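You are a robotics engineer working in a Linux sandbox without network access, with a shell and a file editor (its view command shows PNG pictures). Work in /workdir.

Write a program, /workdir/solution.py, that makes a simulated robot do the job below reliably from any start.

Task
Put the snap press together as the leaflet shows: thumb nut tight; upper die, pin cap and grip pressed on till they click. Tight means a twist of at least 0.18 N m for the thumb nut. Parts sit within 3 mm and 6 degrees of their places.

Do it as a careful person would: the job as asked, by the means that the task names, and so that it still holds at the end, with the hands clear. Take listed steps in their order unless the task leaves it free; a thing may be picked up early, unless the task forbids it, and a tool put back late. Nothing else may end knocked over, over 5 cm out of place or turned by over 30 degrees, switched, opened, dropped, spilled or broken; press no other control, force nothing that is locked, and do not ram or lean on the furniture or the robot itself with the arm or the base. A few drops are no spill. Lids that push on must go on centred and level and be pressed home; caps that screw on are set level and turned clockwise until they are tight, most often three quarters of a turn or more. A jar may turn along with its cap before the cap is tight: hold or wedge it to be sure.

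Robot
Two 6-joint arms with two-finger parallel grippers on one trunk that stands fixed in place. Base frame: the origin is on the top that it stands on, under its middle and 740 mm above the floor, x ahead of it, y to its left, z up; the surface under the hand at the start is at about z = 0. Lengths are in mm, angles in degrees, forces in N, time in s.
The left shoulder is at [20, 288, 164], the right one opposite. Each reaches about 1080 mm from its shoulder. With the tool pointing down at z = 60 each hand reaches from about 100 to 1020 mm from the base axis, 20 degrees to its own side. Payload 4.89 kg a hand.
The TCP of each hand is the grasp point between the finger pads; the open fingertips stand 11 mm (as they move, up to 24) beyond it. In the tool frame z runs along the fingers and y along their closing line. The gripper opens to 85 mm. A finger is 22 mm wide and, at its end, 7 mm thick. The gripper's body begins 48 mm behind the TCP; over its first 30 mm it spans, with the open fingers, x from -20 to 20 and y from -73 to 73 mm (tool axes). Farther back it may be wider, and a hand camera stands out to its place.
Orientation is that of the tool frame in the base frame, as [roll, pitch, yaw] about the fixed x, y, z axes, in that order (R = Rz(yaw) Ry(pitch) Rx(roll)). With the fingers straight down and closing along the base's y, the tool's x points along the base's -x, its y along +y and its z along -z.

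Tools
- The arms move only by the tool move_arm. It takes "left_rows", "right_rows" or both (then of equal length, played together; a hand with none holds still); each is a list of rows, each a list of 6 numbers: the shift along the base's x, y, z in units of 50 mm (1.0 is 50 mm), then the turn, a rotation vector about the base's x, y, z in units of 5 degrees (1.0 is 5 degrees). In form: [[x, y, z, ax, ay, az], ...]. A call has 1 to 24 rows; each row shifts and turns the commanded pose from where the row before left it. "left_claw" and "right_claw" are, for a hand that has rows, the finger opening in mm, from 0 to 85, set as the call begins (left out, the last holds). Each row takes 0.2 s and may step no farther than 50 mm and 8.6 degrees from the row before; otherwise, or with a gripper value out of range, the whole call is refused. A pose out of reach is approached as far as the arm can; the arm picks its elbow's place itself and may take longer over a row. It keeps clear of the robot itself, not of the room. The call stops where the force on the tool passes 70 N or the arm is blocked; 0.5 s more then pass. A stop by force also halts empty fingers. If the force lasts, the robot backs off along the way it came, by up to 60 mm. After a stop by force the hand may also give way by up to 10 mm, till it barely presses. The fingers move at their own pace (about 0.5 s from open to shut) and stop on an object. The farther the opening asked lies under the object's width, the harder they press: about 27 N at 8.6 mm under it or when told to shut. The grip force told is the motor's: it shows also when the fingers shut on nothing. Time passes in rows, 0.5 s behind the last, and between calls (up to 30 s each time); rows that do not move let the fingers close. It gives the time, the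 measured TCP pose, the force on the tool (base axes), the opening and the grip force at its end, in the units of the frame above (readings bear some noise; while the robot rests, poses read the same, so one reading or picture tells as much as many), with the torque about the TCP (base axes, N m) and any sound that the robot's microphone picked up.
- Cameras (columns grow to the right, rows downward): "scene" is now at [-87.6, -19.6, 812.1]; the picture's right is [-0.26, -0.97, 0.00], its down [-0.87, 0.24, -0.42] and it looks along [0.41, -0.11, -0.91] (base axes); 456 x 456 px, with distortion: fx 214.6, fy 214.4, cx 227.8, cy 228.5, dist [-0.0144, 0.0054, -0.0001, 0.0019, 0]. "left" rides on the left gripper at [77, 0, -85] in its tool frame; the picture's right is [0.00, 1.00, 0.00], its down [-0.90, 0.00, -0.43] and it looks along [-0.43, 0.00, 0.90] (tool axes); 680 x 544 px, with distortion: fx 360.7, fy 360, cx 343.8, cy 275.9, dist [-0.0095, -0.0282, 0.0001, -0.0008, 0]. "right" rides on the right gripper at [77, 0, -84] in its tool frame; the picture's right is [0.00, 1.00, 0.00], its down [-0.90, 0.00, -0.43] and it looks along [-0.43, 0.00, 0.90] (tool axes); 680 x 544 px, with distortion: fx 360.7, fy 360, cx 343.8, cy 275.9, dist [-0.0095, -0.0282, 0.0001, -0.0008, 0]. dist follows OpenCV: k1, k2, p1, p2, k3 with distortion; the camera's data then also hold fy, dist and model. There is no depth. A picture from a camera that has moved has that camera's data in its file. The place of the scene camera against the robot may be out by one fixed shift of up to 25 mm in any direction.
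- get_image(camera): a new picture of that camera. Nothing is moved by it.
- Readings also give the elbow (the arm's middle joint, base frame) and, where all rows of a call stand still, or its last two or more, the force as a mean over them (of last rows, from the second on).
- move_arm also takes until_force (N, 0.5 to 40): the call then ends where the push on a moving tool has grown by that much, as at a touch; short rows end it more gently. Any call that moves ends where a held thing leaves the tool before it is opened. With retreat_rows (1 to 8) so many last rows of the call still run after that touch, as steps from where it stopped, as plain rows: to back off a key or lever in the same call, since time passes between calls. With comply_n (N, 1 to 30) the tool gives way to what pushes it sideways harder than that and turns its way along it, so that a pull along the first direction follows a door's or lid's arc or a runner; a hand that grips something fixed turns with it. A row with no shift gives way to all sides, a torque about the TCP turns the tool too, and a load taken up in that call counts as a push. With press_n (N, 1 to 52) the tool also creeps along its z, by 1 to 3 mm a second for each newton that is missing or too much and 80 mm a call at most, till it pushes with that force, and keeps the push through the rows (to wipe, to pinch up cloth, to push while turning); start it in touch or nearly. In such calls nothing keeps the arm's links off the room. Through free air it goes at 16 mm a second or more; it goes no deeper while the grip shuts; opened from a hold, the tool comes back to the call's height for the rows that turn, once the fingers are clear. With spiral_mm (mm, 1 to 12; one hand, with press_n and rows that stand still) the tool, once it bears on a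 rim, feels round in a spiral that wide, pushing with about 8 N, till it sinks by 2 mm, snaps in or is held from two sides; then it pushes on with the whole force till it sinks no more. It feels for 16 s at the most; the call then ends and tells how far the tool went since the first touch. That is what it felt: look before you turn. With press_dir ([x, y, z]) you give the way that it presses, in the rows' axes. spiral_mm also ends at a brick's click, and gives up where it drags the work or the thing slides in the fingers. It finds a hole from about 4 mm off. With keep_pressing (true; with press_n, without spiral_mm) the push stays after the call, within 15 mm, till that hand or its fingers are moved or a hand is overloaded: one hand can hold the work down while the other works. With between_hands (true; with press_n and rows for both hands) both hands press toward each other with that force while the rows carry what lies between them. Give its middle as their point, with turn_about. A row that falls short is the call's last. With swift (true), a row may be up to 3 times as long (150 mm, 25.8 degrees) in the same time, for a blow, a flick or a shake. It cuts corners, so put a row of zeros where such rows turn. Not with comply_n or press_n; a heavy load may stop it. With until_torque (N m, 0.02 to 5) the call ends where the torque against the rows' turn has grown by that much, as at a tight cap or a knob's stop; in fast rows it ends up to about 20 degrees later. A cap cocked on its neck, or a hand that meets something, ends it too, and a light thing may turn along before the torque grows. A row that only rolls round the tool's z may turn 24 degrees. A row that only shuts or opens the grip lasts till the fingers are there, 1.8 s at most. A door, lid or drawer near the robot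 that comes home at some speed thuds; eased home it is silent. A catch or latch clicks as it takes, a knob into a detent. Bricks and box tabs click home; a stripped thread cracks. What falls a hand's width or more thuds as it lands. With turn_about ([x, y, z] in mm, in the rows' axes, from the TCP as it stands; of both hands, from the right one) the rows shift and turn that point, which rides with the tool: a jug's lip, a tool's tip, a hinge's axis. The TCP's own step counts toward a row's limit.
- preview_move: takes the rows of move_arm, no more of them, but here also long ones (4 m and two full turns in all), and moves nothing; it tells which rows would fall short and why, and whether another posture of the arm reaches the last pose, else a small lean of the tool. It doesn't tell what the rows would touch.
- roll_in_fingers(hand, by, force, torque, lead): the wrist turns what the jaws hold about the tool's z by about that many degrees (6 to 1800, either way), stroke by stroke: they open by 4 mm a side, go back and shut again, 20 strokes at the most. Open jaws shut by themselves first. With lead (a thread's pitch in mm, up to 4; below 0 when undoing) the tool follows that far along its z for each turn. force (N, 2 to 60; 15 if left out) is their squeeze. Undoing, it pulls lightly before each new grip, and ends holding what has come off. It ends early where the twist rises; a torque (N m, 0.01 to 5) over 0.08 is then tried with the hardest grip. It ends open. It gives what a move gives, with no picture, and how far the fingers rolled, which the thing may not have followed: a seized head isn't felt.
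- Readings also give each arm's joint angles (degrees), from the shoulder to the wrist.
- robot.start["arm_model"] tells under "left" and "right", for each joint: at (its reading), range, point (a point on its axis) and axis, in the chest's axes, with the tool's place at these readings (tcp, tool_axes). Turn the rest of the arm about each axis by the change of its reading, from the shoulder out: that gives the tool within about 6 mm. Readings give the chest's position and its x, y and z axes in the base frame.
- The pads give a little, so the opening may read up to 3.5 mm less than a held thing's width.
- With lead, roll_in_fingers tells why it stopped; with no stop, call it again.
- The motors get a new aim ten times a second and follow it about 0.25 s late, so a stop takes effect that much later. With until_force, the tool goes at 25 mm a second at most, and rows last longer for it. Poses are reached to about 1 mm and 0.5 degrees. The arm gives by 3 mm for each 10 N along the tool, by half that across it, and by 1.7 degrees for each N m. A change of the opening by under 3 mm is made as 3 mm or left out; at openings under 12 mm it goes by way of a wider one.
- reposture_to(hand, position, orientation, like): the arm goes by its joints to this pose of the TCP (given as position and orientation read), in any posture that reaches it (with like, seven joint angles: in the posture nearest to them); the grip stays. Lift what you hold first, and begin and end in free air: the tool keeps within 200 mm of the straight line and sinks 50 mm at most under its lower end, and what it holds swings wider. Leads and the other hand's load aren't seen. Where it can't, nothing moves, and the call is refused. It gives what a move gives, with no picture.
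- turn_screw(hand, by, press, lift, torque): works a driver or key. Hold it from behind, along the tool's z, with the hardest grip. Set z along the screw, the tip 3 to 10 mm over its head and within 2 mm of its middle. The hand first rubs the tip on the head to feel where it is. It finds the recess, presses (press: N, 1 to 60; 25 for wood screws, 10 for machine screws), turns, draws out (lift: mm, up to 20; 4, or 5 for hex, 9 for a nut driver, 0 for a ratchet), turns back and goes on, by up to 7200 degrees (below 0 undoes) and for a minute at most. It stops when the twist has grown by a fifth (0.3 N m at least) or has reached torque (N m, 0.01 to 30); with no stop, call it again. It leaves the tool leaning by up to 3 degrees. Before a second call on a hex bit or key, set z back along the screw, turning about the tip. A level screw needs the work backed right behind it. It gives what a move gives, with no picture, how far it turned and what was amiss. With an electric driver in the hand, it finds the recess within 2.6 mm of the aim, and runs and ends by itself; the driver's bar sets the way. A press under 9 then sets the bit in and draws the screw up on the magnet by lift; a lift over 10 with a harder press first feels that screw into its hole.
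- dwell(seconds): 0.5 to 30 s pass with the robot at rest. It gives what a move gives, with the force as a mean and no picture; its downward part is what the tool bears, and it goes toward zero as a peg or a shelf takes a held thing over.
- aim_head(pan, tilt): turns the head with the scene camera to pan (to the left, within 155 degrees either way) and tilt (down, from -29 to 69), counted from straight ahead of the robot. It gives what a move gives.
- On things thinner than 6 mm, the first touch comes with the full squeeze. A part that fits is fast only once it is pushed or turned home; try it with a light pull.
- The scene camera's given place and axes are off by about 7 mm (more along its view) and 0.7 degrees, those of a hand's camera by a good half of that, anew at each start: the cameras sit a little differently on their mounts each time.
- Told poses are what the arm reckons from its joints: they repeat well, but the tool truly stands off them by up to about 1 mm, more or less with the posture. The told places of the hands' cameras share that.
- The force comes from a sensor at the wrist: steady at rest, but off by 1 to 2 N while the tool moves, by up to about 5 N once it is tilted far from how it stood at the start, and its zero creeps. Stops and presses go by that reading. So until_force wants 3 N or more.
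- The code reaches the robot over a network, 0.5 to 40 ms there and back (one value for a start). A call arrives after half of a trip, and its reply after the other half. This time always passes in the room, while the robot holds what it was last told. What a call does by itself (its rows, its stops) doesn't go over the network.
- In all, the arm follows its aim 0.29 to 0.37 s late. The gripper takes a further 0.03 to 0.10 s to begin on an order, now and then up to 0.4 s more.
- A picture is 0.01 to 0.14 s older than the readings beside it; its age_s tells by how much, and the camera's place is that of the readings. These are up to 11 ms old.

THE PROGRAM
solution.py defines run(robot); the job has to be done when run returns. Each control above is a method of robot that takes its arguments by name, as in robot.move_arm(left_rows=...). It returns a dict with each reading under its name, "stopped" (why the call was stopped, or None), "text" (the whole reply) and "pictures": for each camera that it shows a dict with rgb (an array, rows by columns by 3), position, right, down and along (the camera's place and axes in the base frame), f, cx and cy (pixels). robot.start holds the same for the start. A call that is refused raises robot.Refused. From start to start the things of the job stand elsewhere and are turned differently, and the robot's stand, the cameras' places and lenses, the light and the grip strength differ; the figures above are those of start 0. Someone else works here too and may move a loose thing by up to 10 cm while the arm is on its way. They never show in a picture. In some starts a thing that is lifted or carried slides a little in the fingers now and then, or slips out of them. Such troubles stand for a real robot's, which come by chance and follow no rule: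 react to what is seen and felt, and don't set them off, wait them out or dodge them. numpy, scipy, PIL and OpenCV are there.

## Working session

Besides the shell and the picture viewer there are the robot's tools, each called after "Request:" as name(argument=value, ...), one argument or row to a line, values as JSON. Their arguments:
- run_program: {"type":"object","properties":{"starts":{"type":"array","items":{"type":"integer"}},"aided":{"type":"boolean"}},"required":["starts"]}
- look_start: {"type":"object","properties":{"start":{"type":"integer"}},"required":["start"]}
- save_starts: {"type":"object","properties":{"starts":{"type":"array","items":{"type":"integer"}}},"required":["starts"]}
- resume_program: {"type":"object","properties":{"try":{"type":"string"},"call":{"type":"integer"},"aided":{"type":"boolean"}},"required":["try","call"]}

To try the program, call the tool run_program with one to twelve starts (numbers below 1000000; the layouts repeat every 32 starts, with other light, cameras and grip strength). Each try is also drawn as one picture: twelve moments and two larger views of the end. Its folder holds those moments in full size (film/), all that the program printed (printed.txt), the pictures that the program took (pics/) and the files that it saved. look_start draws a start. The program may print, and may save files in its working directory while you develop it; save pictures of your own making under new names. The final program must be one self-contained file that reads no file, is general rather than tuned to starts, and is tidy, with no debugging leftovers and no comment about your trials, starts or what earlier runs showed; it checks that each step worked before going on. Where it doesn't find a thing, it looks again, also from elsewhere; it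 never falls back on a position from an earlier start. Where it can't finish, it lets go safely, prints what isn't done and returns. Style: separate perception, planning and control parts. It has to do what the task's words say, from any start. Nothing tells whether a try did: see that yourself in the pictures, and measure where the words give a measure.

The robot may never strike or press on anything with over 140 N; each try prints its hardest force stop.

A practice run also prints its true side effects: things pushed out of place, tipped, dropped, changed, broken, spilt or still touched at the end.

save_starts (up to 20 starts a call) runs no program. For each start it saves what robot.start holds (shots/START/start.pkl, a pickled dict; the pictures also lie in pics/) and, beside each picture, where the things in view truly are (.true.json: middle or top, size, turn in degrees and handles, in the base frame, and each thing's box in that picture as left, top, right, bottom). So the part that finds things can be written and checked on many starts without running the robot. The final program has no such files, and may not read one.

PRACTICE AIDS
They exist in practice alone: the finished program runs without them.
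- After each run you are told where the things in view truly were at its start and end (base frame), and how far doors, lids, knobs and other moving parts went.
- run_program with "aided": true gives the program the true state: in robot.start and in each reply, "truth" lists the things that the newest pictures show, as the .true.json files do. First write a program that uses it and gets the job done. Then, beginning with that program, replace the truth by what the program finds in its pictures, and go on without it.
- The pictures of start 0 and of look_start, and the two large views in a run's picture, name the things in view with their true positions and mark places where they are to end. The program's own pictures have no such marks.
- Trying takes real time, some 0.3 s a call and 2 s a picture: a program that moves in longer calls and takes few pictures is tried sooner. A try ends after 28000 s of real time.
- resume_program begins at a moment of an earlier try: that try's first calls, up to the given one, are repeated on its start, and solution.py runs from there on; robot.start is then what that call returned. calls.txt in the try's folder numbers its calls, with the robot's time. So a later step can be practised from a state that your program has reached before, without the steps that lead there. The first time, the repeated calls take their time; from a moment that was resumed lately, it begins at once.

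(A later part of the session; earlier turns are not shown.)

```bash
cd /workdir; cat src/c_perception.py
```

```text
# =============================================================================
# Perception
# =============================================================================

def ramp(values, zero, one):
    return np.clip((values - zero) / (one - zero), 0, 1)


def disc(width):
    return cv2.getStructuringElement(cv2.MORPH_ELLIPSE, (width, width))


def likeness_of(colour, red, blue, image):
    """How much each pixel looks like a colour, from its log(R / G) and log(B / G)."""
    if colour == "green":
        return ramp(red, -0.05, -0.2) * ramp(blue, 0.0, -0.1)
    if colour == "red":
        return ramp(red + blue, 0.3, 0.42)
    if colour == "brown":
        return ramp(red + blue / 2, 0.03, 0.08) * ramp(red + blue, 0.26, 0.18)
    if colour == "bench":
        return ramp(red + blue / 2, 0.08, 0.04) * ramp(red - blue, 0.14, 0.26) * ramp(red + blue, -0.4, -0.28)
    if colour == "brass":
        brass = ramp(red + blue, -0.25, -0.45) * ramp(red, -0.1, 0.0)
        glare = ramp(image[..., 1], 0.8, 0.92) * cv2.dilate(brass, disc(17))
        return np.maximum(brass, glare)
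    grey = ramp(red - blue, 0.32, 0.14) * ramp(red, -0.2, -0.1)
    if colour == "paper":
        bright = ramp(image[..., 1] / np.percentile(image[..., 1], 90), 0.66, 0.76).astype(np.float32)
        return cv2.morphologyEx(grey * bright, cv2.MORPH_CLOSE, np.ones((41, 41)))
    if colour == "wire":
        shade = np.log(image[..., 1] + 0.05)
        streaks = cv2.blur(np.abs(shade - cv2.medianBlur(shade, 5)), (5, 5))
        streaks = ramp(cv2.morphologyEx(streaks, cv2.MORPH_CLOSE, disc(5)), 0.012, 0.03)
        return np.maximum(streaks, grey * 0.5) * cv2.dilate(ramp(red - blue, 0.4, 0.25), disc(5))
    return grey


BENCH = (120, 620), (-680, 680)
FLOOR = Box((-400, 1000), (-1000, 1000), (-100, -3)).solid
BENCH_TINT = np.array([0.13, -0.27])


class Thing:
    """A rigid thing of the scene at the pose where it is believed to be."""

    def __init__(self, name, model, pose):
        self.name, self.model, self.pose = name, model, pose

    @property
    def solids(self):
        return self.model.solids.moved(self.pose)

    @property
    def centre(self):
        return carry(self.pose, self.model.centre)

    @property
    def middle(self):
        """Its own axes, set at its centre."""
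        return self.pose @ shift(*self.model.centre)

    @property
    def balls(self):
        return placed(self.pose, self.model.balls)

    @property
    def is_level(self):
        """Whether its z stands upright or lies flat."""
        return not 0.01 < abs(self.pose[2, 2]) < 0.99995

    def is_near(self, pose, distance, angle):
        axes = (2,) if self.model.is_round else (0, 2)
        return (np.linalg.norm(self.centre - self.at(pose).centre) < distance
                and all(angle_between(self.pose[:3, axis], pose[:3, axis]) < angle for axis in axes))

    def at(self, pose):
        return Thing(self.name, self.model, pose)

    def about_centre(self, move):
        return self.at(self.middle @ move @ shift(*-self.model.centre))


class Camera:
    """What is learnt about a camera: how it sits against its told pose, and its colour cast."""

    def __init__(self):
        self.pose, self.cast = SAME, None

    def balance(self, tints):
        """Takes the cast from the bench, which fills most of the camera's first picture."""
        if self.cast is None:
            offsets = tints.reshape(-1, 2)[::7] - BENCH_TINT
            counts, *bins = np.histogram2d(*offsets.T, bins=25, range=[(-0.125, 0.125)] * 2)
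            peak = np.unravel_index(cv2.GaussianBlur(counts, (0, 0), 1.5).argmax(), counts.shape)
            self.cast = np.array([edges[k] + 0.005 for edges, k in zip(bins, peak)], np.float32)
        return tints - self.cast


def paint(hulls, corner, size):
    """The mask of these convex patches in a window of a picture."""
    mask = np.zeros(size[::-1], np.uint8)
    for pixels in hulls:
        cv2.fillConvexPoly(mask, cv2.convexHull(np.round((pixels - corner) * 8).astype(np.int32)), 1, shift=3)
    return mask


class Lens:
    """Where a camera stands and how it projects; hands are the grippers as they stood."""

    def __init__(self, picture, frame, hands):
        self.frame, self.hands = frame, hands
        self.hand_solids = Solids.union([hand.solids for hand in hands]).grown(1.5)
        self.focal = np.array([picture["f"], picture.get("fy", picture["f"])])
        self.middle = np.array([picture["cx"], picture["cy"]])
        self.distortion = picture.get("dist", np.zeros(5))
        self.size = np.array(picture["rgb"].shape[1::-1])

    @property
    def eye(self):
        return self.frame[:3, 3]

    def project(self, points):
        local = carry(inverse(self.frame), points)
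        flat = local[..., :2] / np.maximum(local[..., 2:], 1)
        square = np.minimum((flat ** 2).sum(-1, keepdims=True), 2)
        k1, k2, p1, p2, k3 = self.distortion
        skew = np.array([p2, p1])
        scale = 1 + square * (k1 + square * (k2 + square * k3)) + 2 * (flat @ skew)[..., None]
        return np.clip((flat * scale + square * skew) * self.focal + self.middle, -9000, 9000)

    def frames(self, pixels, border=4):
        return ((pixels > border) & (pixels < self.size - 1 - border)).all(-1)

    def hulls(self, pose, pieces):
        """The convex pieces of a thing at this pose that lie ahead of the camera, as pixels."""
        pieces = (carry(pose, corners) for corners in pieces)
        return [self.project(piece) for piece in pieces if ((piece - self.eye) @ self.frame[:3, 2]).min() > 3]

    def silhouette(self, things, trim=True):
        return paint([hull for thing in things
                      for hull in self.hulls(thing.pose, thing.model.all_hulls if trim else thing.model.hulls)],
                     (0, 0), self.size)

    def outline(self, thing, others):
        """Points, pixels and pixel normals of the edges of a thing that can be seen."""
        edges = thing.model.outline(carry(inverse(thing.pose), self.eye))
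        points = carry(thing.pose, edges[:, :3])
        pixels = self.project(points)
        blockers = (others.grown(-1) + self.hand_solids).in_line(thing.centre, self.eye, thing.model.radius)
        seen = self.frames(pixels) & ~blockers.hide(points, self.eye)
        points, pixels = points[seen], pixels[seen]
        tangents = unit(self.project(points + 0.2 * edges[seen, 3:] @ thing.pose[:3, :3].T) - pixels)
        return points, pixels, tangents[:, ::-1] * (-1, 1)


def sample(image, pixels):
    pixels = pixels.astype(np.float32)
    return cv2.remap(image, pixels[..., 0], pixels[..., 1], cv2.INTER_CUBIC if image.ndim == 3 else cv2.INTER_LINEAR,
                     borderMode=cv2.BORDER_REPLICATE)


class View(Lens):
    """A picture; pose is the small error with which the arm held the camera for it."""

    def __init__(self, picture, camera, hands, pads):
        self.pads = pads
        self.told = shift(*picture["position"])
        self.told[:3, :3] = Rotation.from_matrix(
            np.column_stack([picture[axis] for axis in ("right", "down", "along")])).as_matrix()
        self.camera, self.pose = camera, SAME
        super().__init__(picture, None, hands)
        self.refresh()
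        self.image = cv2.GaussianBlur(picture["rgb"].astype(np.float32) / 255, (0, 0), 0.7)
        logs = np.log(cv2.GaussianBlur(self.image, (0, 0), 0.7) + 0.025)
        self.tints = camera.balance(logs[..., ::2] - logs[..., 1:2])
        self._likeness = {}

    def covered(self):
        """The pixels that the robot's hands take up."""
        return self.silhouette(self.hands)

    def refresh(self):
        self.frame = self.told @ self.camera.pose @ self.pose

    def likeness(self, colour):
        if colour not in self._likeness:
            self._likeness[colour] = likeness_of(colour, self.tints[..., 0], self.tints[..., 1], self.image)
        return self._likeness[colour]

    def cross_sections(self, thing, pixels, normals, steps):
        """Along each normal: how strong an edge there is, and how the thing's colour ends there."""
        tangents = normals[:, ::-1] * (-1, 1)
        lines = pixels[:, None] + normals[:, None] * steps[:, None]
        shades = sum(sample(self.image, lines + aside * tangents[:, None]) for aside in (-1.2, 0, 1.2)) / 3
        slopes = np.linalg.norm(np.gradient(shades, steps, axis=1), axis=2)
        slopes /= np.sqrt(shades.mean((1, 2)) + 0.02)[:, None]
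        flanks = pixels[:, None] + normals[:, None] * np.array([[-2.0], [2.0]])
        inside = sample(self.silhouette([thing], trim=False), flanks)
        outward = inside[:, :1].astype(float) - inside[:, 1:]
        width = round(4 / (steps[1] - steps[0]))
        kernel = np.r_[np.ones(width), 0, -np.ones(width)][None] / width
        fall = cv2.filter2D(sample(self.likeness(thing.model.colour), lines), -1, kernel,
                            borderType=cv2.BORDER_REPLICATE)
        return slopes, fall * outward

    def match(self, thing, pixels, normals, reach):
        """How far along each normal the edge really lies, and how much to trust that."""
        steps = np.arange(-reach - 4, reach + 4.1, 0.5)
        slopes, fall = self.cross_sections(thing, pixels, normals, steps)
        peaks = (slopes >= np.roll(slopes, 1, 1)) & (slopes > np.roll(slopes, -1, 1)) & (np.abs(steps) <= reach)
        quality = peaks * slopes / (slopes + 0.08) * np.maximum(0.5 + fall, 0.1)
        best = np.clip((quality * np.exp(-(steps / reach) ** 2)).argmax(1), 1, len(steps) - 2)
        rows = np.arange(len(best))
        before, top, after = (slopes[rows, best + k] for k in (-1, 0, 1))
        fine = np.clip((before - after) / np.minimum(2 * (before - 2 * top + after), -1e-9), -0.5, 0.5)
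        return steps[best] + 0.5 * fine, quality[rows, best] * (top > 0.025)


SLACK = (0.5, 0.5, 0.5, 0.08, 0.08, 0.08)
BETWEEN_ARMS = (1, 1, 1, 0.12, 0.12, 0.12)
ON_BENCH = (10, 10, 0, 0, 0, 10)
IN_FINGERS = (2, 0.25, 2, 0.5, 2, 0.5)
ASKEW_IN_FINGERS = (3, 0.5, 3, 4, 4, 4)


def solids_of(things):
    return Solids.union([thing.solids for thing in things])


def sightings(thing, views, known):
    """What a fit of a thing rests on: each view, with the solids that may hide the thing in it."""
    others = solids_of(other for other in known if other.name != thing.name)
    return [(view, thing, others) for view in views]


def fit(seen, freedoms, reaches=(6, 4, 3, 2, 2)):
    """Adjusts poses so that the edges of the things seen fall on the edges in the pictures.

    A freedom is (owner, spreads) or (owner, spreads, frame): the owner's pose may
    shift along and turn about the frame's axes by about so much.  Owners are
    things, cameras or views.
    """
    owners = [freedom[0] for freedom in freedoms]
    frames = [freedom[2] if len(freedom) > 2 else freedom[0].middle if isinstance(freedom[0], Thing) else None
              for freedom in freedoms]
    firsts = [owner.pose for owner in owners]
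    firmness = 1 / np.maximum(np.concatenate([freedom[1] for freedom in freedoms]), 1e-4) ** 2
    change = np.zeros(6 * len(owners))
    for reach in reaches:
        equations = []
        for view, thing, others in seen:
            points, pixels, normals = view.outline(thing, others)
            if len(points) < 4:
                continue
            local = carry(inverse(view.frame), points)
            sideways = normals * view.focal / local[:, 2:]
            pull = np.column_stack([sideways, -(sideways * local[:, :2]).sum(1) / local[:, 2]]) @ view.frame[:3, :3].T
            rates = np.zeros((len(points), len(change)))
            for k, owner in enumerate(owners):
                if owner in (thing, view, view.camera):
                    frame, sign = (frames[k], 1) if owner is thing else (view.frame, -1)
                    origin = carry(frame, change[6 * k:6 * k + 3] * (owner is thing))
                    twist = np.radians(np.cross(points - origin, pull))
                    rates[:, 6 * k:6 * k + 6] = sign * np.hstack([pull @ frame[:3, :3], twist @ frame[:3, :3]])
            equations.append((rates, *view.match(thing, pixels, normals, reach)))
        if not equations:
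            return
        rates, offsets, trust = (np.concatenate(part) for part in zip(*equations))
        step = np.zeros_like(change)
        for width in (reach, reach / 2, reach / 3, reach / 3):
            weights = trust / (1 + ((offsets - rates @ step) / width) ** 2) ** 2 / max(1, reach / 3) ** 2
            step = np.linalg.solve(rates.T @ (rates * weights[:, None]) + np.diag(firmness),
                                   rates.T @ (weights * offsets) - firmness * change)
        change += step
        for owner, frame, first, amounts in zip(owners, frames, firsts, change.reshape(-1, 6)):
            move = shift(*amounts[:3]) @ turn(*amounts[3:])
            owner.pose = first @ move if frame is None else frame @ move @ inverse(frame) @ first
        for view, _, _ in seen:
            view.refresh()


def sharpness(seen):
    """From 0 to 1, how well the pictures bear out the edges of the things seen."""
    grades = []
    for view, thing, others in seen:
        _, pixels, normals = view.outline(thing, others)
        if len(pixels) >= 4:
            steps = np.arange(-5, 5.1, 0.5)
            slopes, _ = view.cross_sections(thing, pixels, normals, steps)
            close = slopes[:, np.abs(steps) <= 0.6].max(1)
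            beside = np.median(slopes[:, np.abs(steps) > 1.6], axis=1)
            grades += list(np.clip((close - beside) / (close + 0.04), 0, 1))
    return sum(grades) / (len(grades) + 5)


def calibrate(press, views, known):
    """Learns the pose of the press and how the cameras sit, from the press and the finger pads."""
    seen = sightings(press, views, known)
    cameras = list(dict.fromkeys(view.camera for view in views))
    freedoms = [(press, (5, 5, 0, 0, 0, 3))] + [(camera, (3, 3, 7, 0.4, 0.4, 0.4)) for camera in cameras]
    fit(seen, freedoms, (16, 12, 8, 6, 4, 3))
    fingers = [copy.copy(view) for view in views]
    for view in fingers:
        view.hand_solids = Solids()
    fit(seen + [(view, view.pads, Solids()) for view in fingers],
        freedoms + [(view, SLACK) for view in views], (6, 4, 3, 2, 2, 2))
    return min(sharpness([sighting]) for sighting in seen)


def follow_up(thing, views, known):
    """Corrects the pose of a thing that lies still by the last of these views; tells whether it is there."""
    lean = 0.2 if thing.is_level and abs(thing.pose[2, 2]) > 0.5 else 2
    spreads = (2, 2, 1, lean, lean, 0 if thing.model.is_round else 2)
    for reaches, slack in (((6, 4, 3, 2, 2), SLACK), ((14, 10, 6, 4, 3, 2), BETWEEN_ARMS)):
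        fit(sightings(thing, views, known), [(thing, spreads)] + [(view, slack) for view in views[:-1]], reaches)
        grade = sharpness(sightings(thing, views[-1:], known))
        if grade > 0.4:
            break
    return grade > 0.25


def slid(thing, pinch, views, known):
    """The pose of a held thing, which may have slid and turned between the pads, about their pinch."""
    def tried(x, z, angle, spreads):
        guess = thing.at(pinch @ shift(x, 0, z) @ turn(0, angle, 0) @ inverse(pinch) @ thing.pose)
        seen = sightings(guess, views, known)
        fit(seen, [(guess, spreads, pinch)], (8, 6, 4, 3, 2))
        return sharpness(seen), guess.pose

    grade, pose = tried(0, 0, 0, IN_FINGERS)
    for doubtful, slips in (
            (0.55, itertools.product((-6, 0, 6), (-6, 0, 6), (-16, -8, 0, 8, 16), [IN_FINGERS])),
            (0.35, itertools.product((-8, 0, 8), (-8, 0, 8), range(-48, 49, 12), [ASKEW_IN_FINGERS]))):
        if grade < doubtful:
            (best, found), = by_score(itertools.starmap(tried, slips), 1)
            if best > max(grade + 0.05, 0.35):
                grade, pose = best, found
    return pose


class Patches:
    """The patches of one colour in a view that no known thing accounts for."""

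    def __init__(self, view, colour, known):
        taken = view.silhouette([thing for thing in known if (thing.model.colour == "brown") == (colour == "brown")])
        self.view = view
        self.open = 1 - cv2.dilate(taken | view.covered, disc(5)).astype(np.float32)
        self.map = cv2.morphologyEx(view.likeness(colour), cv2.MORPH_CLOSE, disc(3)) * self.open

    def shows(self, points):
        pixels = self.view.project(points)
        return self.view.frames(pixels) & (sample(self.view.covered, pixels) == 0)

    def blobs(self, points, girth):
        """How much the points lie in the middle of a patch about so thick."""
        widths = girth * self.view.focal[0] / np.linalg.norm(points - self.view.eye, axis=-1)
        sizes = np.round(np.log(widths) / 0.3)
        pixels, shown, scores = self.view.project(points), self.shows(points), np.zeros(widths.shape)
        for size in np.unique(sizes[shown]):
            inner, outer = (cv2.blur(self.map, (round(math.exp(0.3 * size) * times) | 1,) * 2) for times in (0.8, 2.2))
            scores += (shown & (sizes == size)) * sample(inner - outer, pixels)
        return scores

    def overlap(self, thing):
        """The areas that the thing's silhouette and the patches there have in common, and in all."""
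        hulls = self.view.hulls(thing.pose, thing.model.hulls)
        pixels = np.vstack(hulls or [np.full((1, 2), -99)])
        border = int(np.clip(0.15 * np.ptp(pixels, axis=0).min(), 6, 40))
        low = np.clip(pixels.min(0) - border - 2, 0, self.view.size).astype(int)
        high = np.clip(pixels.max(0) + border + 2, 0, self.view.size).astype(int)
        if (high <= low).any():
            return 0, 0
        window = np.s_[low[1]:high[1], low[0]:high[0]]
        mask = paint(hulls, low, high - low)
        rim = cv2.dilate(mask, np.ones((2 * border + 1,) * 2, np.uint8)) - mask
        shown = self.map[window]
        due = np.where(paint(self.view.hulls(thing.pose, thing.model.mirrors), low, high - low),
                       np.maximum(shown, 0.2), 0.2 + 0.8 * self.open[window])
        return (shown * mask).sum(), (due * mask + shown * rim).sum()


def overlap(thing, patches):
    common, either = np.sum([patch.overlap(thing) for patch in patches], axis=0)
    return common / (either + 1)


def climb(thing, patches, spreads):
    """Shifts and turns a thing, as far as its spreads let it, to where it overlaps best."""
    best = overlap(thing, patches)
    moves = [move for move, free in zip(np.diag([thing.model.radius / 12 + 1.5] * 3 + [9] * 3), spreads) if free]
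    for scale, move, sign in itertools.product((1, 0.4), moves * 2, (1, -1)):
        step = shift(*sign * scale * move[:3]) @ turn(*sign * scale * move[3:])
        for _ in range(8):
            moved = thing.about_centre(step)
            score = overlap(moved, patches)
            if score <= best:
                break
            thing, best = moved, score
    return best, thing


def spots(patches, girth, region, count):
    """Places in a region (three spans) where the views agree on a patch about so thick."""
    step = max(3.0, girth / 8)
    grid = np.stack(np.meshgrid(spread(*region[0], step), spread(*region[1], step), spread(*region[2], 2 * step)), -1)
    grid = grid.reshape(len(grid), -1, 3)
    seen = sum((patch.shows(grid) for patch in patches), np.zeros(grid.shape[:2]))
    scores = sum(patch.blobs(grid, girth) for patch in patches) / (seen + 1.0) * (seen >= min(2, len(patches)))
    scores, grid, found = scores[scores > 0.04], grid[scores > 0.04], []
    while len(found) < count and len(scores):
        found.append(grid[scores.argmax()])
        apart = np.linalg.norm((grid - found[-1])[:, :2], axis=1) > girth * 0.45
        scores, grid = scores[apart], grid[apart]
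    return found


def likely_turns(model, upright_only):
    if upright_only:
        return [turn(0, 0, yaw) for yaw in (range(-30, 31, 10) if model is LEAFLET else range(0, 360, 15))]
    if model.is_round:
        return [turn(0, 0, yaw) @ turn(0, tilt, 0) for tilt, step in
                ((0, 360), (25, 60), (50, 30), (75, 22), (90, 22), (105, 22), (130, 45), (180, 360))
                for yaw in range(0, 360, step)]
    return [turn(0, 0, yaw) @ turn(*lean) for yaw in range(0, 180, 10)
            for lean in ((0, 0, 0), (30, 0, 0), (-30, 0, 0), (90, 0, 0), (0, 90, 0))]


def by_score(entries, count):
    return sorted(entries, key=lambda entry: -entry[0])[:count]


def varied(entries, count, crowd):
    """The best of some entries (score, thing, ...), with no more than a crowd of them at one place."""
    kept = []
    for entry in by_score(entries, len(entries)):
        apart = [np.linalg.norm(entry[1].centre - other[1].centre) for other in kept]
        if sum(distance < 20 + entry[1].model.radius / 3 for distance in apart) < crowd:
            kept.append(entry)
    return kept[:count]


def look_alikes(thing, patches):
    """Other poses in which a thing would show much the same silhouette, as (overlap, thing)."""
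    model = thing.model
    if model.is_round:
        axes = UP, UP + 0.02, thing.pose[:3, 2] * (1, 1, 0) + 1e-6
        turns = [pointing(axis) @ twin for axis in axes for twin in model.twins]
        others = [thing.at(shift(*thing.centre) @ turned @ shift(*-model.centre)) for turned in turns]
    else:
        others = [thing.about_centre(twin @ turn(*roll * model.length_axis))
                  for twin in model.twins for roll in range(-80, 81, 20)]
        others = [other for _, other in by_score(((overlap(other, patches), other) for other in others), 14)]
    return [climb(other, patches, (1, 1, 1)) for other in others]


def search(thing, views, known, region, upright_only=False, tried=()):
    """Looks for a thing in a region; gives (merit, thing) for the best poses, the best first.

    Poses to be tried besides may be given.  A merit runs from 0 to 1.
    """
    model, known = thing.model, [other for other in known if other.name != thing.name]
    spreads = ON_BENCH if upright_only else (10, 10, 10, 20, 20, 0 if model.is_round else 20)
    patches = [Patches(view, model.colour, known) for view in views]
    blockers = solids_of(known).grown(-3)

    def witnesses(point):
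        clear = [patch for patch in patches if patch.shows(point[None, None]).all()
                 and (upright_only or not blockers.hide(point[None] + 5 * UP, patch.view.eye).all())]
        return sorted(clear, key=lambda patch: np.linalg.norm(patch.view.eye - point))[:4] or patches

    def rated(guess, near):
        seen = sightings(guess, [patch.view for patch in near], known)
        stands = model.is_round and guess.is_level and abs(guess.pose[2, 2]) > 0.5
        fit(seen, [(guess, (10, 10, 10, 0, 0, 0) if stands else spreads)], (8, 5, 4, 3, 2))
        stayed = any(guess.is_near(pose, 7, 10) for pose in tried)
        sunk = 0 if upright_only or stayed else -(blockers + FLOOR).clearance(guess.balls, 0)
        askew = 0.25 < abs(guess.pose[2, 2]) < 0.98
        merit = (overlap(guess, near) + 2 * sharpness(seen)) / 3
        return merit - 0.02 * sunk - 0.03 * askew + 0.02 * stands + 0.04 * stayed, guess

    rough, wide = [], np.ptp(region[0]) > 99 and not upright_only
    for spot in spots(patches, model.girth, region, 16 if wide else 8):
        near = witnesses(spot)
        guesses = (thing.at(shift(*spot) @ turned @ shift(*-model.centre))
                   for turned in likely_turns(model, upright_only))
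        rough += by_score(((overlap(guess, near), guess, near) for guess in guesses), 3 if wide else 6)
    climbed = varied([(*climb(guess, near, spreads), near) for _, guess, near in by_score(rough, 30 if wide else 14)],
                     9, 2 if wide else 8)
    starts = [(guess, near) for _, guess, near in climbed]
    starts += [(thing.at(pose), witnesses(thing.at(pose).centre)) for pose in tried]
    results = [rated(guess.about_centre(twin), near) for guess, near in starts for twin in model.twins]
    for _, guess in [] if upright_only else varied(results, 3 if wide else 1, 1):
        near = witnesses(guess.centre)
        results += [rated(other, near) for _, other in look_alikes(guess, near)]
    return by_score(results, len(results))


def candidates(results, count):
    """The things at the most promising places that a search has given."""
    return [thing for merit, thing in varied(results, count, 1) if merit > 0.25]


def heaps(views, known):
    """Columns around what else lies on the bench: the places where no view shows the bare top."""
    cell = 12.0
    grid = np.stack(np.meshgrid(np.arange(*BENCH[0], cell), np.arange(*BENCH[1], cell), np.arange(6, 90, cell)), -1)
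    strange, plain = 0, 0
    for view in views:
        pixels = view.project(grid.reshape(len(grid), -1, 3))
        tall = view.silhouette([thing for thing in known if thing.centre[2] > 80]) | view.covered
        shown = view.frames(pixels) & (sample(cv2.dilate(tall, disc(15)), pixels) == 0)
        usual = np.maximum(view.likeness("bench"), cv2.dilate(view.silhouette(known), disc(7)))
        usual = sample(usual, pixels) > 0.5
        strange, plain = strange + (shown & ~usual), plain + (shown & usual)
    filled = ((strange >= 2) & (plain <= strange / 4)).reshape(grid.shape[:3])
    ground = cv2.morphologyEx(filled[..., 0].astype(np.uint8), cv2.MORPH_OPEN, np.ones((3, 3), np.uint8))
    heights = ground * np.cumprod(filled, axis=2).sum(2) * cell
    return Solids.union([Solids.one(shift(*grid[i, j, 0, :2], 0), (cell / 2, cell / 2, heights[i, j]), False)
                         for i, j in np.argwhere(heights)])
```

```bash
cd /workdir; cat src/b_models.py; cat dev/wrap.py dev/s/full.py dev/sum.sh
```

```text
# --- The press.  Its frame lies under the middle of its board: the threaded stud
# --- stands at -x, and the head reaches out to -y.

DIE_Y, POST_Y, STUD_X, DOWEL_X = -35.0, 5.0, -70.0, 60.0
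PLATE_TOP, ANVIL_TOP, HEAD_TOP = 29.3, 43.0, 130.0
PIVOT = (0.0, 30.0, 180.6)
FORK_HALF = 15.4
BOARD_TOP = 8.0

PRESS = Model(
    Box((-35, 35), (-64, 86), (17.5, PLATE_TOP)),
    upright(0, DIE_Y, (100, HEAD_TOP), 18.95, 3), Ring((0, DIE_Y, HEAD_TOP), 11.8),
    Box((-13.6, 13.6), (-21, 13), (100, HEAD_TOP), 4, joined=("-y", "+y")),
    Box((-15, 15), (13, 50), (100, HEAD_TOP)),
    Box((-15, 15), (30, 68), (PLATE_TOP, HEAD_TOP)),
    Box((-15, 15), (68, 80), (PLATE_TOP, 95)),
    Box((-7.8, 7.8), (16, 42), (HEAD_TOP, 170)),
    *(Box((side * 7.8, side * FORK_HALF), (13.2, 46.8), (HEAD_TOP, 195.8), 3, joined=("-z",)) for side in (-1, 1)),
    *(Ring((side * FORK_HALF, *PIVOT[1:]), 4.55, (1, 0, 0)) for side in (-1, 1)),
    colour="green", twins=[(0, 0, 180)],
    trim=(upright(0, DIE_Y, (PLATE_TOP, ANVIL_TOP), 14.2, 3), Ring((0, DIE_Y, ANVIL_TOP), 5.4),
          *(upright(x, POST_Y, (17.5, PLATE_TOP), 11.3, 3) for x in (STUD_X, DOWEL_X)),
          upright(STUD_X, POST_Y, (PLATE_TOP, 48), 3), upright(DOWEL_X, POST_Y, (PLATE_TOP, 45), 3)))

PRESS_BOARD = Model(Box((-95, 95), (-110, 110), (0, 17.5)), colour="brown")

SMALL_BOARD = Model(
    Box((-95, 95), (-85, 85), (0, 7.8), 8),
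    Box((40, 80), (-75, 75), (7.8, 29.7), 8),
    *(upright(0, y, (7.8, 17.5), 6.7, 4) for y in (-45, 45)),
    colour="brown", twins=[(0, 0, 90), (0, 0, 180), (0, 0, 270)])

LEVER_BOARD = Model(
    Box((-109.7, 109.7), (-109.7, 109.7), (0, 7.8), 8),
    Box((-95, -65), (55, 85), (7.8, 29.7), 6),
    upright(-80, -70, (7.8, 29.5), 4.3, 4),
    *(Box((-25, 25), (y - 3.9, y + 3.9), (7.8, 17.7), 6) for y in (-45, 45)),
    *(Box((50, 100), (y - 4.8, y + 4.8), (7.8, 17.7), 6) for y in (-5, 85)),
    *(Box((x - 3, x + 3), (y - 4.8, y + 4.8), (17.7, 24)) for x in (64.5, 85.5) for y in (-5, 85)),
    colour="brown", twins=[(0, 0, 90), (0, 0, 180), (0, 0, 270)])

LEAFLET = Model(
    Box((0, 4), (-210, 210), (0, 297), 12, frame=shift(-96.5, 0, 0) @ turn(0, 27, 0)), colour="paper",
    trim=(Box((38, 96.5), (-210, 210), (0, 265)), Box((-25, 38), (-210, 210), (0, 135))))

# --- The parts.  Each goes to its seat along its own -z.  A turned part has its
# --- origin in the middle of the end that goes first.

HALF_TURNS = (0, 0, 180), (0, 180, 0), (180, 0, 0)
TANG = shift(0, -105, 0) @ turn(65, 0, 0)

MODELS = {
    "edge guide": Model(
        Box((-87, 76.8), (-14.85, 14.85), (0, 4.85), 4),
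        *(Ring((x, 0, z), 3.8, step=1.2) for x in (STUD_X, DOWEL_X) for z in (0, 4.85)), twins=HALF_TURNS,
        mirrors=(Box((-39.7, 39.7), (-14.85, -11.3), (4.85, 20.75), 4, joined=("-z",)),)),
    "thumb nut": Model(section((0, 4), 7.85, "a"), section((4, 15), 14.1), Ring((0, 0, 15), 3.1),
                       Ring((0, 0, 0), 3.1), twins=[(180, 0, 0)]),
    "lower die": Model(section((0, 11), 3.8, ""), section((11, 22), 9.5, "a"), section((22, 22.9), (9.5, 8.7), "b"),
                       colour="brass"),
    "guide bushing": Model(section((0, 2), (8.35, 10), "a"), section((2, 28), 10, "b"), section((28, 37), 15.35),
                           Ring((0, 0, 37), 12.6), Ring((0, 0, 0), 7.4), colour="brass"),
    "return spring": Model(section((0.8, 25.4), 10.2), colour="wire"),
    "ram": Model(section((0, 6), 3, ""), section((6, 79.8), 6.9, "a", 3), section((79.8, 88.4), 12.35),
                 upright(0, 0, (88.4, 90), 8)),
    "upper die": Model(section((0, 14), 6.95), section((14, 16), (6.95, 5.4), "b"), Ring((0, 0, 0), 4.2),
                       colour="brass", twins=[(180, 0, 0)]),
    "press lever": Model(
        Box((-6.9, 6.9), (-105, 15), (-9.8, 9.8), 4),
        *(Ring((side * 6.9, 0, 0), 4.55, (1, 0, 0)) for side in (-1, 1)),
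        colour="green", twins=HALF_TURNS,
        trim=(Rod(*carry(TANG, [(0, 0, 0), (0, 0, 9)]), 6.9, 3, "b"),
              Rod(*carry(TANG, [(0, 0, 9), (0, 0, 57)]), 5, 3, ""))),
    "pivot pin": Model(section((0, 2.5), (1.5, 2.6), ""), section((2.5, 8.2), 2.6, ""), section((8.2, 40), 3.9, "a"),
                       section((40, 51), 9.45, "a"), section((51, 51.9), (9.45, 8.6), "b")),
    "pin cap": Model(section((0, 12.5), 10), section((12.5, 14), (10, 8.5), "b"), Ring((0, 0, 0), 4.2),
                     colour="red", twins=[(180, 0, 0)]),
    "lever grip": Model(section((0, 4), (11.4, 10.35), "a"), section((4, 35), (10.35, 11.35), "", 3),
                        section((35, 66), (11.35, 12.35), "", 3), section((66, 72), (12.35, 9), "b"),
                        Ring((0, 0, 0), 6.2), twins=[(180, 0, 0)]),
}


@dataclass(frozen=True, eq=False)
class Handle:
    """Where the fingers can hold a part.

    That is on a stretch (span) of the frame's z axis, closing along its y on
    that width.  slant is the best angle between the fingers and the frame's -z,
    and flaw tells how much worse the handle serves than the part's best one.
    The pads have to reach beyond the axis by depth.
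    """
    span: tuple
    width: float
    slant: float
    frame: np.ndarray = field(default_factory=lambda: SAME)
    flaw: float = 0.0
    depth: float = 0.0


class Part:
    """A part of the kit: seat is its pose on its host, and lead how far before that it is still clear of it."""

    def __init__(self, host, seat, lead, *handles):
        self.host, self.seat, self.lead, self.handles = host, seat, lead, handles


def guide_handles(end, length):
    """Towards one end of the edge guide: by the plate's edges, by the fence, and cornerwise for when it leans."""
    axis = turn(0, end, 0)
    return (Handle((42, length), 29.7, 70, shift(0, 0, 3) @ axis),
            Handle((-5, 38), 4, 70, shift(0, -13.1, 17) @ axis, 0.2),
            *(Handle((42, length), 28.1, 70, shift(0, 0, 2.4) @ axis @ turn(0, 0, lean), 0.5, 5.5)
              for lean in (-LEAN, LEAN)))


LEAN = 30

PARTS = {
    "edge guide": Part("press", shift(0, POST_Y, 30), 24, *guide_handles(-90, 82), *guide_handles(90, 74)),
    "thumb nut": Part("press", shift(STUD_X, POST_Y, 35), 13, Handle((4, 15), 28, 20)),
    "lower die": Part("press", shift(0, DIE_Y, ANVIL_TOP - 11), 16, Handle((11, 22), 19, 50)),
    "guide bushing": Part("press", shift(0, DIE_Y, HEAD_TOP - 28), 33,
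                          Handle((28, 37), 30.5, 0), Handle((3, 26), 20, 90, flaw=0.3)),
    "return spring": Part("guide bushing", shift(0, 0, 32), 10, Handle((10, 25.4), 20.5, 0)),
    "ram": Part("guide bushing", shift(0, 0, -22), 85, Handle((80, 88), 25, 0), Handle((35, 75), 13.8, 90, flaw=0.3)),
    "upper die": Part("ram", shift(0, 0, 6) @ turn(180, 0, 0), 8.5, Handle((0, 14), 14, 130)),
    "press lever": Part("press", shift(*PIVOT), 31, Handle((35, 100), 13.8, 90, turn(90, 0, 0) @ turn(0, 0, 90)),
                        Handle((35, 103), 19.6, 90, turn(90, 0, 0), 0.3)),
    "pivot pin": Part("press", shift(*PIVOT) @ turn(0, -90, 0) @ shift(0, 0, FORK_HALF - 40), 45,
                      Handle((40, 51.5), 19, 40)),
    "pin cap": Part("pivot pin", shift(0, 0, 8.2) @ turn(180, 0, 0), 13, Handle((2, 12.5), 20, 40)),
    "lever grip": Part("press lever", TANG @ shift(0, 0, 9), 54, Handle((25, 64), 23, 60)),
}

# For each push fit, the thing and the point on it that the other hand holds against the push.
BACKS = {
    "upper die": ("ram", (0, 0, 90)),
    "pin cap": ("pivot pin", (0, 0, 52)),
    "lever grip": ("press", (0, 47, 186)),
}

THREAD_LENGTH = 5.5
KNURL = PARTS["thumb nut"].handles[0]

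# Where the boards keep the parts that they have a place for.
HOMES = {
    "lower die": ("small board", shift(60, -45, 19)),
    "ram": ("small board", shift(60, 45, 8)),
    "upper die": ("small board", shift(-60, -45, 24) @ turn(180, 0, 0)),
    "pivot pin": ("lever board", shift(-80, 70, 8.5)),
    "press lever": ("lever board", shift(75, 85, 28)),
}

# --- The robot.  The left arm is the mirror image of the right one.

SIDES = {"left": 1, "right": -1}
MIRROR = np.diag([1.0, -1, 1, 1])
SHOULDER = np.array([60.0, -420, 164])
UPPER_ARM, FOREARM, WRIST_OFFSET, WRIST_LINK, TOOL_LENGTH = 425.0, 392.0, 134.0, 100.0, 242.0
JOINT_RANGE = np.array([[-160, 160], [-90, 108], [6, 160], [-62, 268], [14, 166], [-170, 170]], float)
CAMERA_PLACE = np.array([77.0, 0, -85])
FULL_OPENING = 85.0

ROOM = Model(
    Box((-400, 1000), (-1000, 1000), (-100, 0)),
    Box((735, 1000), (-1000, 1000), (0, 1000)),
    Box((200, 1000), (-1000, 1000), (730, 1000)),
    upright(0, 0, (0, 150), 62), Rod((0, 0, 100), (-60, 0, 900), 35),
    *(upright(SHOULDER[0], side * SHOULDER[1], (0, 235), 75) for side in (-1, 1)))

# What stands at the two ends of the bench, in whose middle the press is.
BENCH_ENDS = Model(Box((-500, 700), (-1200, -650), (0, 1000)), Box((-130, 700), (655, 1200), (0, 1000)))


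def fingertip(opening):
    """How far the fingertips stand beyond the TCP: they swing forward as they shut."""
    return math.sqrt(57.5 ** 2 - (opening / 2 - 5.7) ** 2) - 33.5


@functools.lru_cache(maxsize=None)
def hand_model(opening, with_camera=True):
    """The gripper in the tool frame, at an opening in whole mm."""
    tip, half = fingertip(opening), opening / 2
    swing = math.radians(46 * (1 - opening / FULL_OPENING) - 7)
    shapes = [Link((0, 0, -150), (0, 0, -128), 39), Rod((0, 0, -115), (0, 0, -102), 39),
              Box((-20, 20), (-38, 38), (-103, -62), grid=20),
              Box((-58, -32), (-20, 20), (-120, -82), grid=13)]
    if with_camera:
        shapes += [Box((-14, 14), (-16, 16), (-28, 0), frame=shift(74, 0, -87) @ turn(0, -25.5, 0), grid=14),
                   Link((38, 0, -122), (66, 0, -108), 10)]
    for side in (-1, 1):
        knuckle = (side * (30.6 + 31.7 * math.cos(swing)), -83.5 + 31.7 * math.sin(swing))
        heel = (side * (half + 25.5), tip - 51)
        shapes += [Box((-11, 11), (side * half, side * (half + 7.5)), (tip - 37.5, tip), grid=7.5),
                   Box((-9, 9), (side * (half + 7.5), side * (half + 13.5)), (tip - 40, tip - 4), grid=9)]
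        for x in (-1, 1):
            shapes += [Link((x * 7, *knuckle), (x * 7, *heel), 8),
                       Link((x * 12.5, side * 13.2, -77.5), (x * 8, side * (half + 7.6), tip - 44.5), 7.5)]
    return Model(*shapes)


def pad_model(opening):
    """The sharp edges of the finger pads that the hand's own camera sees."""
    tip, lines = fingertip(opening) - 0.8, []
    for side in (-1, 1):
        face, seam, back = (side * (opening / 2 + depth) for depth in (0, 1.25, 6.5))
        lines += [Line((11, seam, tip - 36), (11, seam, tip - 5), 2),
                  Line((11, back, tip - 36), (11, back, tip - 5), 2),
                  Line((11, seam, tip - 37.5), (11, back, tip - 37.5), 1),
                  Line((-11, face, tip - 36), (-11, face, tip - 5), 2),
                  Line((-7, face, tip), (7, face, tip), 2),
                  Line((10, seam, tip - 1.2), (10, back, tip - 1.2), 1)]
    return Model(*lines)


def arm_chain(side, joints):
    """The tool pose at these joint angles, and the links as (end, end, radius)."""
    pan, lift, elbow, pitch, yaw, roll = np.radians(joints)
    ahead = np.array([math.cos(pan), math.sin(pan), 0])
    across = np.array([-ahead[1], ahead[0], 0])

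    def along(angle):
        return ahead * math.sin(angle) + UP * math.cos(angle)

    bend = SHOULDER + UPPER_ARM * along(lift)
    wrist = bend + FOREARM * along(lift + elbow)
    link = along(lift + elbow - pitch + math.pi / 2)
    centre = wrist + WRIST_OFFSET * across + WRIST_LINK * link
    z = along(lift + elbow - pitch + math.pi) * math.sin(yaw) + across * math.cos(yaw)
    x = -link * math.cos(roll) - cross(z, link) * math.sin(roll)
    pose = np.eye(4)
    pose[:3] = np.column_stack([x, cross(z, x), z, centre + TOOL_LENGTH * z])
    links = [(SHOULDER + 138 * across, bend + 138 * across, 62), (bend + 138 * across, bend, 62),
             (bend + 7 * across, wrist + 7 * across, 48), (wrist - 10 * across, wrist + 134 * across, 50),
             (centre - 120 * link, centre + 10 * link, 50), (centre - 20 * z, centre + 80 * z, 48)]
    if side == "left":
        flip = MIRROR[:3, :3]
        return MIRROR @ pose @ MIRROR, [(flip @ a, flip @ b, radius) for a, b, radius in links]
    return pose, links


def arm_joints(side, pose, slack=0.0):
    """The elbow-up joint angles that reach a tool pose, or None."""
    if side == "left":
        pose = MIRROR @ pose @ MIRROR
    x, z = pose[:3, 0], pose[:3, 2]
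    centre = pose[:3, 3] - TOOL_LENGTH * z - SHOULDER
    reach = math.hypot(centre[0], centre[1])
    if reach < WRIST_OFFSET + 30 - slack:
        return None
    pan = math.atan2(centre[1], centre[0]) - math.asin(WRIST_OFFSET / reach)
    ahead = np.array([math.cos(pan), math.sin(pan), 0])
    across = np.array([-ahead[1], ahead[0], 0])
    slope = math.atan2(z @ ahead, z[2]) % (2 * math.pi) - math.pi / 2
    link = ahead * math.sin(slope) + UP * math.cos(slope)
    wrist = centre - WRIST_OFFSET * across - WRIST_LINK * link
    cosine = (wrist @ wrist - UPPER_ARM ** 2 - FOREARM ** 2) / (2 * UPPER_ARM * FOREARM)
    if abs(cosine) > 1:
        return None
    elbow = math.acos(cosine)
    lift = math.atan2(wrist @ ahead, wrist[2]) - math.atan2(FOREARM * math.sin(elbow), UPPER_ARM + FOREARM * cosine)
    joints = np.degrees([pan, lift, elbow, lift + elbow + math.pi / 2 - slope,
                         math.acos(np.clip(z @ across, -1, 1)), math.atan2(-x @ cross(z, link), -x @ link)])
    within = np.all(joints >= JOINT_RANGE[:, 0] - slack) and np.all(joints <= JOINT_RANGE[:, 1] + slack)
    return joints if within else None



# ---------------------------------------------------------------- dev wrapper
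import pickle, base64, zlib, time, traceback, re
from PIL import Image
np.set_printoptions(precision=2, suppress=True, linewidth=200)
def dsc(P): return f'h{math.degrees(math.atan2(P[1,2],P[0,2])):.0f} t{angle_between(P[:3,2],-UP):.0f} cam{"up" if P[2,0]>=0 else "dn"}'
def six(p): return np.r_[p[:3,3],rotation_vector(p)]
class Proxy:
    def __init__(s, robot, n=0):
        s._r=robot; s.n=n; s.start=robot.start; s.Refused=robot.Refused; s.verbose=False; s.truth={}; s.t=robot.start.get('t',0); s.shots=[]
        s.truth.update({t['name']:t for t in robot.start.get('truth') or []})
    def __getattr__(s, k):
        f=getattr(s._r,k)
        def call(**a):
            r=f(**a); s.n+=1; s.t=r.get('t',s.t); s.last=r
            s.truth.update({t['name']:t for t in r.get('truth') or []})
            known={'t','text','stopped','pictures','truth','chest position','chest axes','head pan, tilt'}
            extra={q:v for q,v in r.items() if q not in known and not q.startswith(('left','right','stopped in'))}
            if k!='get_image' and (s.verbose or 'spiral_mm' in a or r['stopped'] or extra or 'click' in r['text'] or 'thud' in r['text']):
                o={q:v for q,v in a.items() if not q.endswith('rows')}
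                msg=' '.join(f"{d[0]}:p{np.array(r[d+'_position'])} F{np.array(r[d+'_contact_force'])} T{np.array(r[d+'_wrist_torque'])} o{r[d+'_opening']} g{r[d+'_grip_force']}" for d in('left','right') if d+'_rows' in a or a.get('hand')==d)
                log(f'   [{k}] {o} {msg} stop={(r["stopped"] or '').replace('the force on the tool changed by as much as was asked; the commanded pose now lies on the row','ASKED').replace("'s line, as far along as the tool got",'')} {extra or ""}')
                if s.verbose==2: log(r['text'])
                elif 'spiral_mm' in a: log('   ',[l for l in r['text'].splitlines() if ':' not in l[:22] or 'spiral' in l or 'felt' in l])
            return r
        return call
PX=None; TILES=[]; SHOTS=[]
LOG=[]
def log(*a): LOG.append(f'#{PX.n} t{PX.t:.0f} '+' '.join(map(str,a)))
def tile(v,things,others=None,size=300,pad=14,label='',focus=None):
    others=others or Solids(); P=[]
    for t in things: P.append(v.outline(t,Solids.union([others]+[o.solids for o in things if o is not t]))[1])
    uv=np.vstack(P); f=v.project(carry(focus.pose,np.vstack(focus.model.hulls))) if focus else uv
    if not len(f): return np.zeros((size,size,3),np.uint8)
    c=(f.min(0)+f.max(0))/2; S=size/((f.max(0)-f.min(0)).max()+2*pad)
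    M=np.array([[S,0,size/2-S*c[0]],[0,S,size/2-S*c[1]]])
    im=cv2.warpAffine((255*np.clip(v.image,0,1)**.75).astype(np.uint8),M,(size,size),flags=cv2.INTER_CUBIC)
    for q in uv:
        x,y=np.round(M[:,:2]@q+M[:,2]).astype(int)
        if 0<x<size and 0<y<size: im[y-1:y+1,x-1:x+1]=(255,0,255)
    cv2.putText(im,label,(3,14),0,.45,(0,255,255)); return im
def flush_tiles():
    for k in range(0,len(TILES),24):
        ims=TILES[k:k+24]
        while len(ims)%6: ims.append(np.zeros_like(ims[0]))
        Image.fromarray(np.vstack([np.hstack(ims[i:i+6]) for i in range(0,len(ims),6)])).save(f'tiles{k//24}.jpg',quality=88)
    pickle.dump(SHOTS,open('shots.pkl','wb'))
TN={'press':'press frame','small board':'small parts board','leaflet':'press leaflet'}
def against(t):
    q=PX.truth.get(TN.get(t.name,t.name))
    s=f'{t.name} c{t.centre} ax{t.pose[:3,2]}'
    return s+(f' err{t.centre-q["centre"]} tilt {q["tilt"]}' if q else '')
def state_of(job):
    s=job.shop
    return dict(things={n:t.pose for n,t in s.things.items()},clutter=s.clutter.rows.astype(np.float32),job={k:v for k,v in vars(job).items() if k not in('shop','shunned')},shunned=job.shunned.rows,
      shop={k:v for k,v in vars(s).items() if k not in('things','clutter','hands')},
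      hands={d:dict(cam=h.camera.pose,cast=h.camera.cast,aim=h.aim,held=h.held,handle=h.load and PARTS[h.load.name].handles.index(h.handle),load=h.load and h.load.name) for d,h in s.hands.items()},n=PX.n)
ALL=lambda:{**MODELS,'press':PRESS,'press board':PRESS_BOARD,'small board':SMALL_BOARD,'lever board':LEVER_BOARD,'leaflet':LEAFLET}
def restore(job,st):
    s=job.shop; s.things={n:Thing(n,ALL()[n],p) for n,p in st['things'].items()}; s.clutter=Solids(st['clutter']); vars(job).update(st['job']); vars(s).update(st['shop'])
    for d,h in s.hands.items():
        q=st['hands'][d]; h.camera.pose=q['cam']; h.camera.cast=q['cast']; h.aim=q['aim']; h.held=q['held']; h.load=s.things.get(q['load'])
        if h.load: h.handle=PARTS[h.load.name].handles[q.get('handle') or 0]
    s.mounted=[n for n in s.mounted if n in PARTS]; job.shunned=Solids(st.get('shunned',()))
    PX.n=CALL or st['n']
def mark(label=''):
    pickle.dump(state_of(JOB),open(f'state{PX.n}.pkl','wb')); log('== state',label)
def patch(cls,name,after=None,before=None):
    f=getattr(cls,name)
    def g(self,*a,**k):
        if before: before(self,*a,**k)
        t0=time.process_time(); r=f(self,*a,**k)
        if after: after(self,r,time.process_time()-t0,*a,**k)
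        return r
    setattr(cls,name,g)
def _pic(h,r,dt): h._pic=r
patch(Hand,'picture',_pic)
def _look(s,v,dt,h):
    v.n=PX.n; v.side=h.side
    SHOTS.append(dict(n=PX.n,side=h.side,picture={k:x for k,x in h._pic.items() if k!='rgb'},hands={d:(q.pose,q.opening) for d,q in s.hands.items()},cam=h.camera.pose,cast=h.camera.cast,
        things={t.name:t.pose for t in s.known},truth=PX.last.get('truth'),load={d:q.load and q.load.name for d,q in s.hands.items()}))
patch(Workshop,'look',_look)
def show(views,things,label,focus=None,pad=14):
    for v in views: TILES.append(tile(v,things,solids_of(t for t in JOB.shop.known if t not in things),label=f'{v.n}{v.side[0]} {label}',focus=focus or things[0],pad=pad))
_search=search
def search(thing,views,*a,**k):
    t0=time.process_time(); R=_search(thing,views,*a,**k)
    if R: log(f'  search {R[0][0]:.2f} {against(R[0][1])} {time.process_time()-t0:.0f}s')
    else: log('  search nothing',thing.name)
    return R
_plan=plan_move
def plan_move(thing,place,spots,ob):
    t0=time.process_time(); r=_plan(thing,place,spots,ob)
    if r is None: log(f'  plan none {time.process_time()-t0:.0f}s')
    else:
        side,h,g,goal=r; tip=carry(inverse(h.frame)@g,(0,0,24))
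        log(f'  plan {side} w{h.width} to {"seat" if goal is place else goal.host.name+str(goal.pose[:3,3])} tip r{np.hypot(*tip[:2]):.1f} h{tip[2]:.1f} pick {dsc(thing.pose@g)} {time.process_time()-t0:.0f}s')
    return r
_cal=calibrate
def calibrate(press,views,known):
    m=_cal(press,views,known); log(f'  calib {m:.2f}',against(press),*[six(c.pose) for c in dict.fromkeys(v.camera for v in views)]); return m
_fu=follow_up
def follow_up(thing,views,known):
    c=thing.centre; r=_fu(thing,views,known); m=sharpness(sightings(thing,views[-1:],known)); log(f'  follow {m:.2f} d{thing.centre-c}',against(thing)); show(views[-1:],[thing],f'follow {m:.2f}'); return r
def retry(f,*a):
    for k in range(3):
        try: return f(*a)
        except Trouble as e: log('TROUBLE',e)
    raise Trouble('gave up')
def _loc(s,views,dt,name): show(views,[s.things[name]],name)
patch(Workshop,'locate',_loc)
def _tp(s,r,dt,views,hand): log('  press',[round(float(sharpness(sightings(s.press,[v],s.known))),2) for v in views],six(s.press.pose),(PX.truth.get('press frame') or {}).get('centre'))
patch(Workshop,'track_press',_tp)
def _g0(s,h,host,views): s._held=h.held
def _g(s,m,dt,h,host,views):
    m=sharpness(sightings(h.load,views,s.shop.known))
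    d=h.held@shift(*h.load.model.centre); e=s._held@shift(*h.load.model.centre); del s._held
    log(f'  gauge {m:.2f} {dsc(h.pose)} views {len(views)} d{d[:3,3]-e[:3,3]} r{rotation_vector(d@inverse(e))} slack',*[six(v.pose)[:3] for v in views],against(h.load),'| host',six(inverse(s.shop.press.pose)@host.pose)[:3])
    show(views,list(dict.fromkeys([h.load,host,s.shop.press])),f'{h.load.name} {m:.2f}',pad=40)
patch(Assembly,'gauge',_g,_g0)
patch(Assembly,'pick',lambda s,r,dt,h,t,*a:(log(f'  picked {t.name} opening {h.opening} cpu {dt:.0f}s'),mark('picked '+t.name)))
patch(Assembly,'slide',lambda s,r,dt,h,pl,*a,**k:log(f'  slide left {r:.2f} F{h.force} off',np.r_[(h.pose@h.held-pl.pose)[:3,3],rotation_vector(h.pose@h.held@inverse(pl.pose))]))
_inspect=Assembly.inspect
def _in(s,name,pose):
    views=[]; old=Workshop.look
    def look(w,h): views.append(old(w,h)); return views[-1]
    Workshop.look=look
    try: _inspect(s,name,pose)
    finally:
        Workshop.look=old; t=s.shop.things[name]; m=[round(float(sharpness(sightings(t,[v],s.shop.known))),2) for v in views]
        log(f'  inspect {m} off {t.centre-t.at(pose).centre}',against(t)); show(views,[t],f'insp',pad=25)
Assembly.inspect=_in
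def attempt(action,*a):
    try: action(*a)
    except Trouble as e:
        log('TROUBLE',*[x for x in a[:1] if isinstance(x,str)],':',e,'@',[x.name for x in traceback.extract_tb(e.__traceback__) if x.name not in('g','attempt')],*[f'{d[0]}:{h.pose[:3,3]} {dsc(h.pose)} o{h.opening} F{h.force}' for d,h in JOB.shop.hands.items()]); mark('trouble'); FAILS.append(e)
        if len(FAILS)>=MAXFAIL: raise
        return False
    except Exception as e: log('BUG',*a[:1],traceback.format_exc()[-900:]); mark('bug'); raise
    if action.__name__=='step':
        log('DONE',a[0]); mark(a[0]+' done')
        if a[0]==LAST: raise Trouble('enough')
    return True
FAILS=[]; MAXFAIL=8; LAST=None
def _st(s,r,dt,h,poses,tw):
    if r[0]<999 or tw>.3:
        h.robot.get_image(camera=h.side); q=PX.truth.get('thumb nut') or {}; log(f'  stroke {tw} reached {r[0]} aside {r[1]} nut',q.get('yaw'),q.get('centre'))
patch(Assembly,'stroke',_st)
_slid=slid
def slid(thing,pinch,views,known):
    t0=time.process_time(); r=_slid(thing,pinch,views,known); dt=time.process_time()-t0
    if dt>1.5: log(f'  slid search {dt:.0f}s',six(inverse(pinch)@r@inverse(thing.pose)@pinch))
    return r
def verdict():
    P=PX.truth.get('press frame')
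    if not P: return
    want={'edge guide':(-5,5,41),'thumb nut':(-70,5,42.3),'lower die':(0,-35,43.7),'guide bushing':(0,-35,120.6),'return spring':(0,-35,147),'ram':(0,-35,125),'upper die':(0,-35,78),'press lever':(0,-39.5,192),'pivot pin':(-2,30.5,180),'pin cap':(23,30.5,180),'lever grip':(0,-114,199)}
    F=shift(*P['centre'][:2],0)@turn(0,0,P['yaw']+90)
    log('VERDICT press',P['centre'],P['yaw'],{n[-5:]:round(float(np.linalg.norm(carry(F,w)-PX.truth[n]['centre'])),1) for n,w in want.items() if n in PX.truth})
def run(robot):
    global PX,JOB
    PX=Proxy(robot); JOB=Assembly(Workshop(PX))
    if STATE: restore(JOB,pickle.loads(zlib.decompress(base64.b64decode(STATE))))
    try: script(JOB,JOB.shop)
    except Exception as e: log(traceback.format_exc()[-900:]); print(repr(e))
    finally: log('end'); flush_tiles(); open('log.txt','w').write('\n'.join(LOG)+'\n')
def script(job,shop):
    if 'press' not in shop.things: shop.survey(); mark('survey')
    else: job.recover()
    try: job.assemble(); job.stand_clear()
    finally: log('MOUNTED',len(shop.mounted)); job.shop.hands['left'].robot.get_image(camera='scene'); verdict()
#!/bin/bash
# sum.sh RUN [starts...] : troubles and verdicts of runs
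n=$(printf %03d $((10#$1))); shift
if [ $# -gt 0 ]; then L=$(for s in "$@"; do echo /workdir/runs/${n}_start$s; done); else L=$(ls -d /workdir/runs/${n}_*); fi
for d in $L; do echo "== $(basename $d) grip $(grep -o ' g[0-9.]* ' $d/log.txt | sort | uniq -c | sort -rn | head -1 | awk '{print $2}')"
grep -E "TROUBLE|BUG|VERDICT|MOUNTED|Error|Refused|heard': '[^s]|slid search|spiral_mm" $d/log.txt | sed -E "s/\{'press_n.*spiral_mm': 3\}/SPIRAL/" | cut -c1-${W:-220}; done
```

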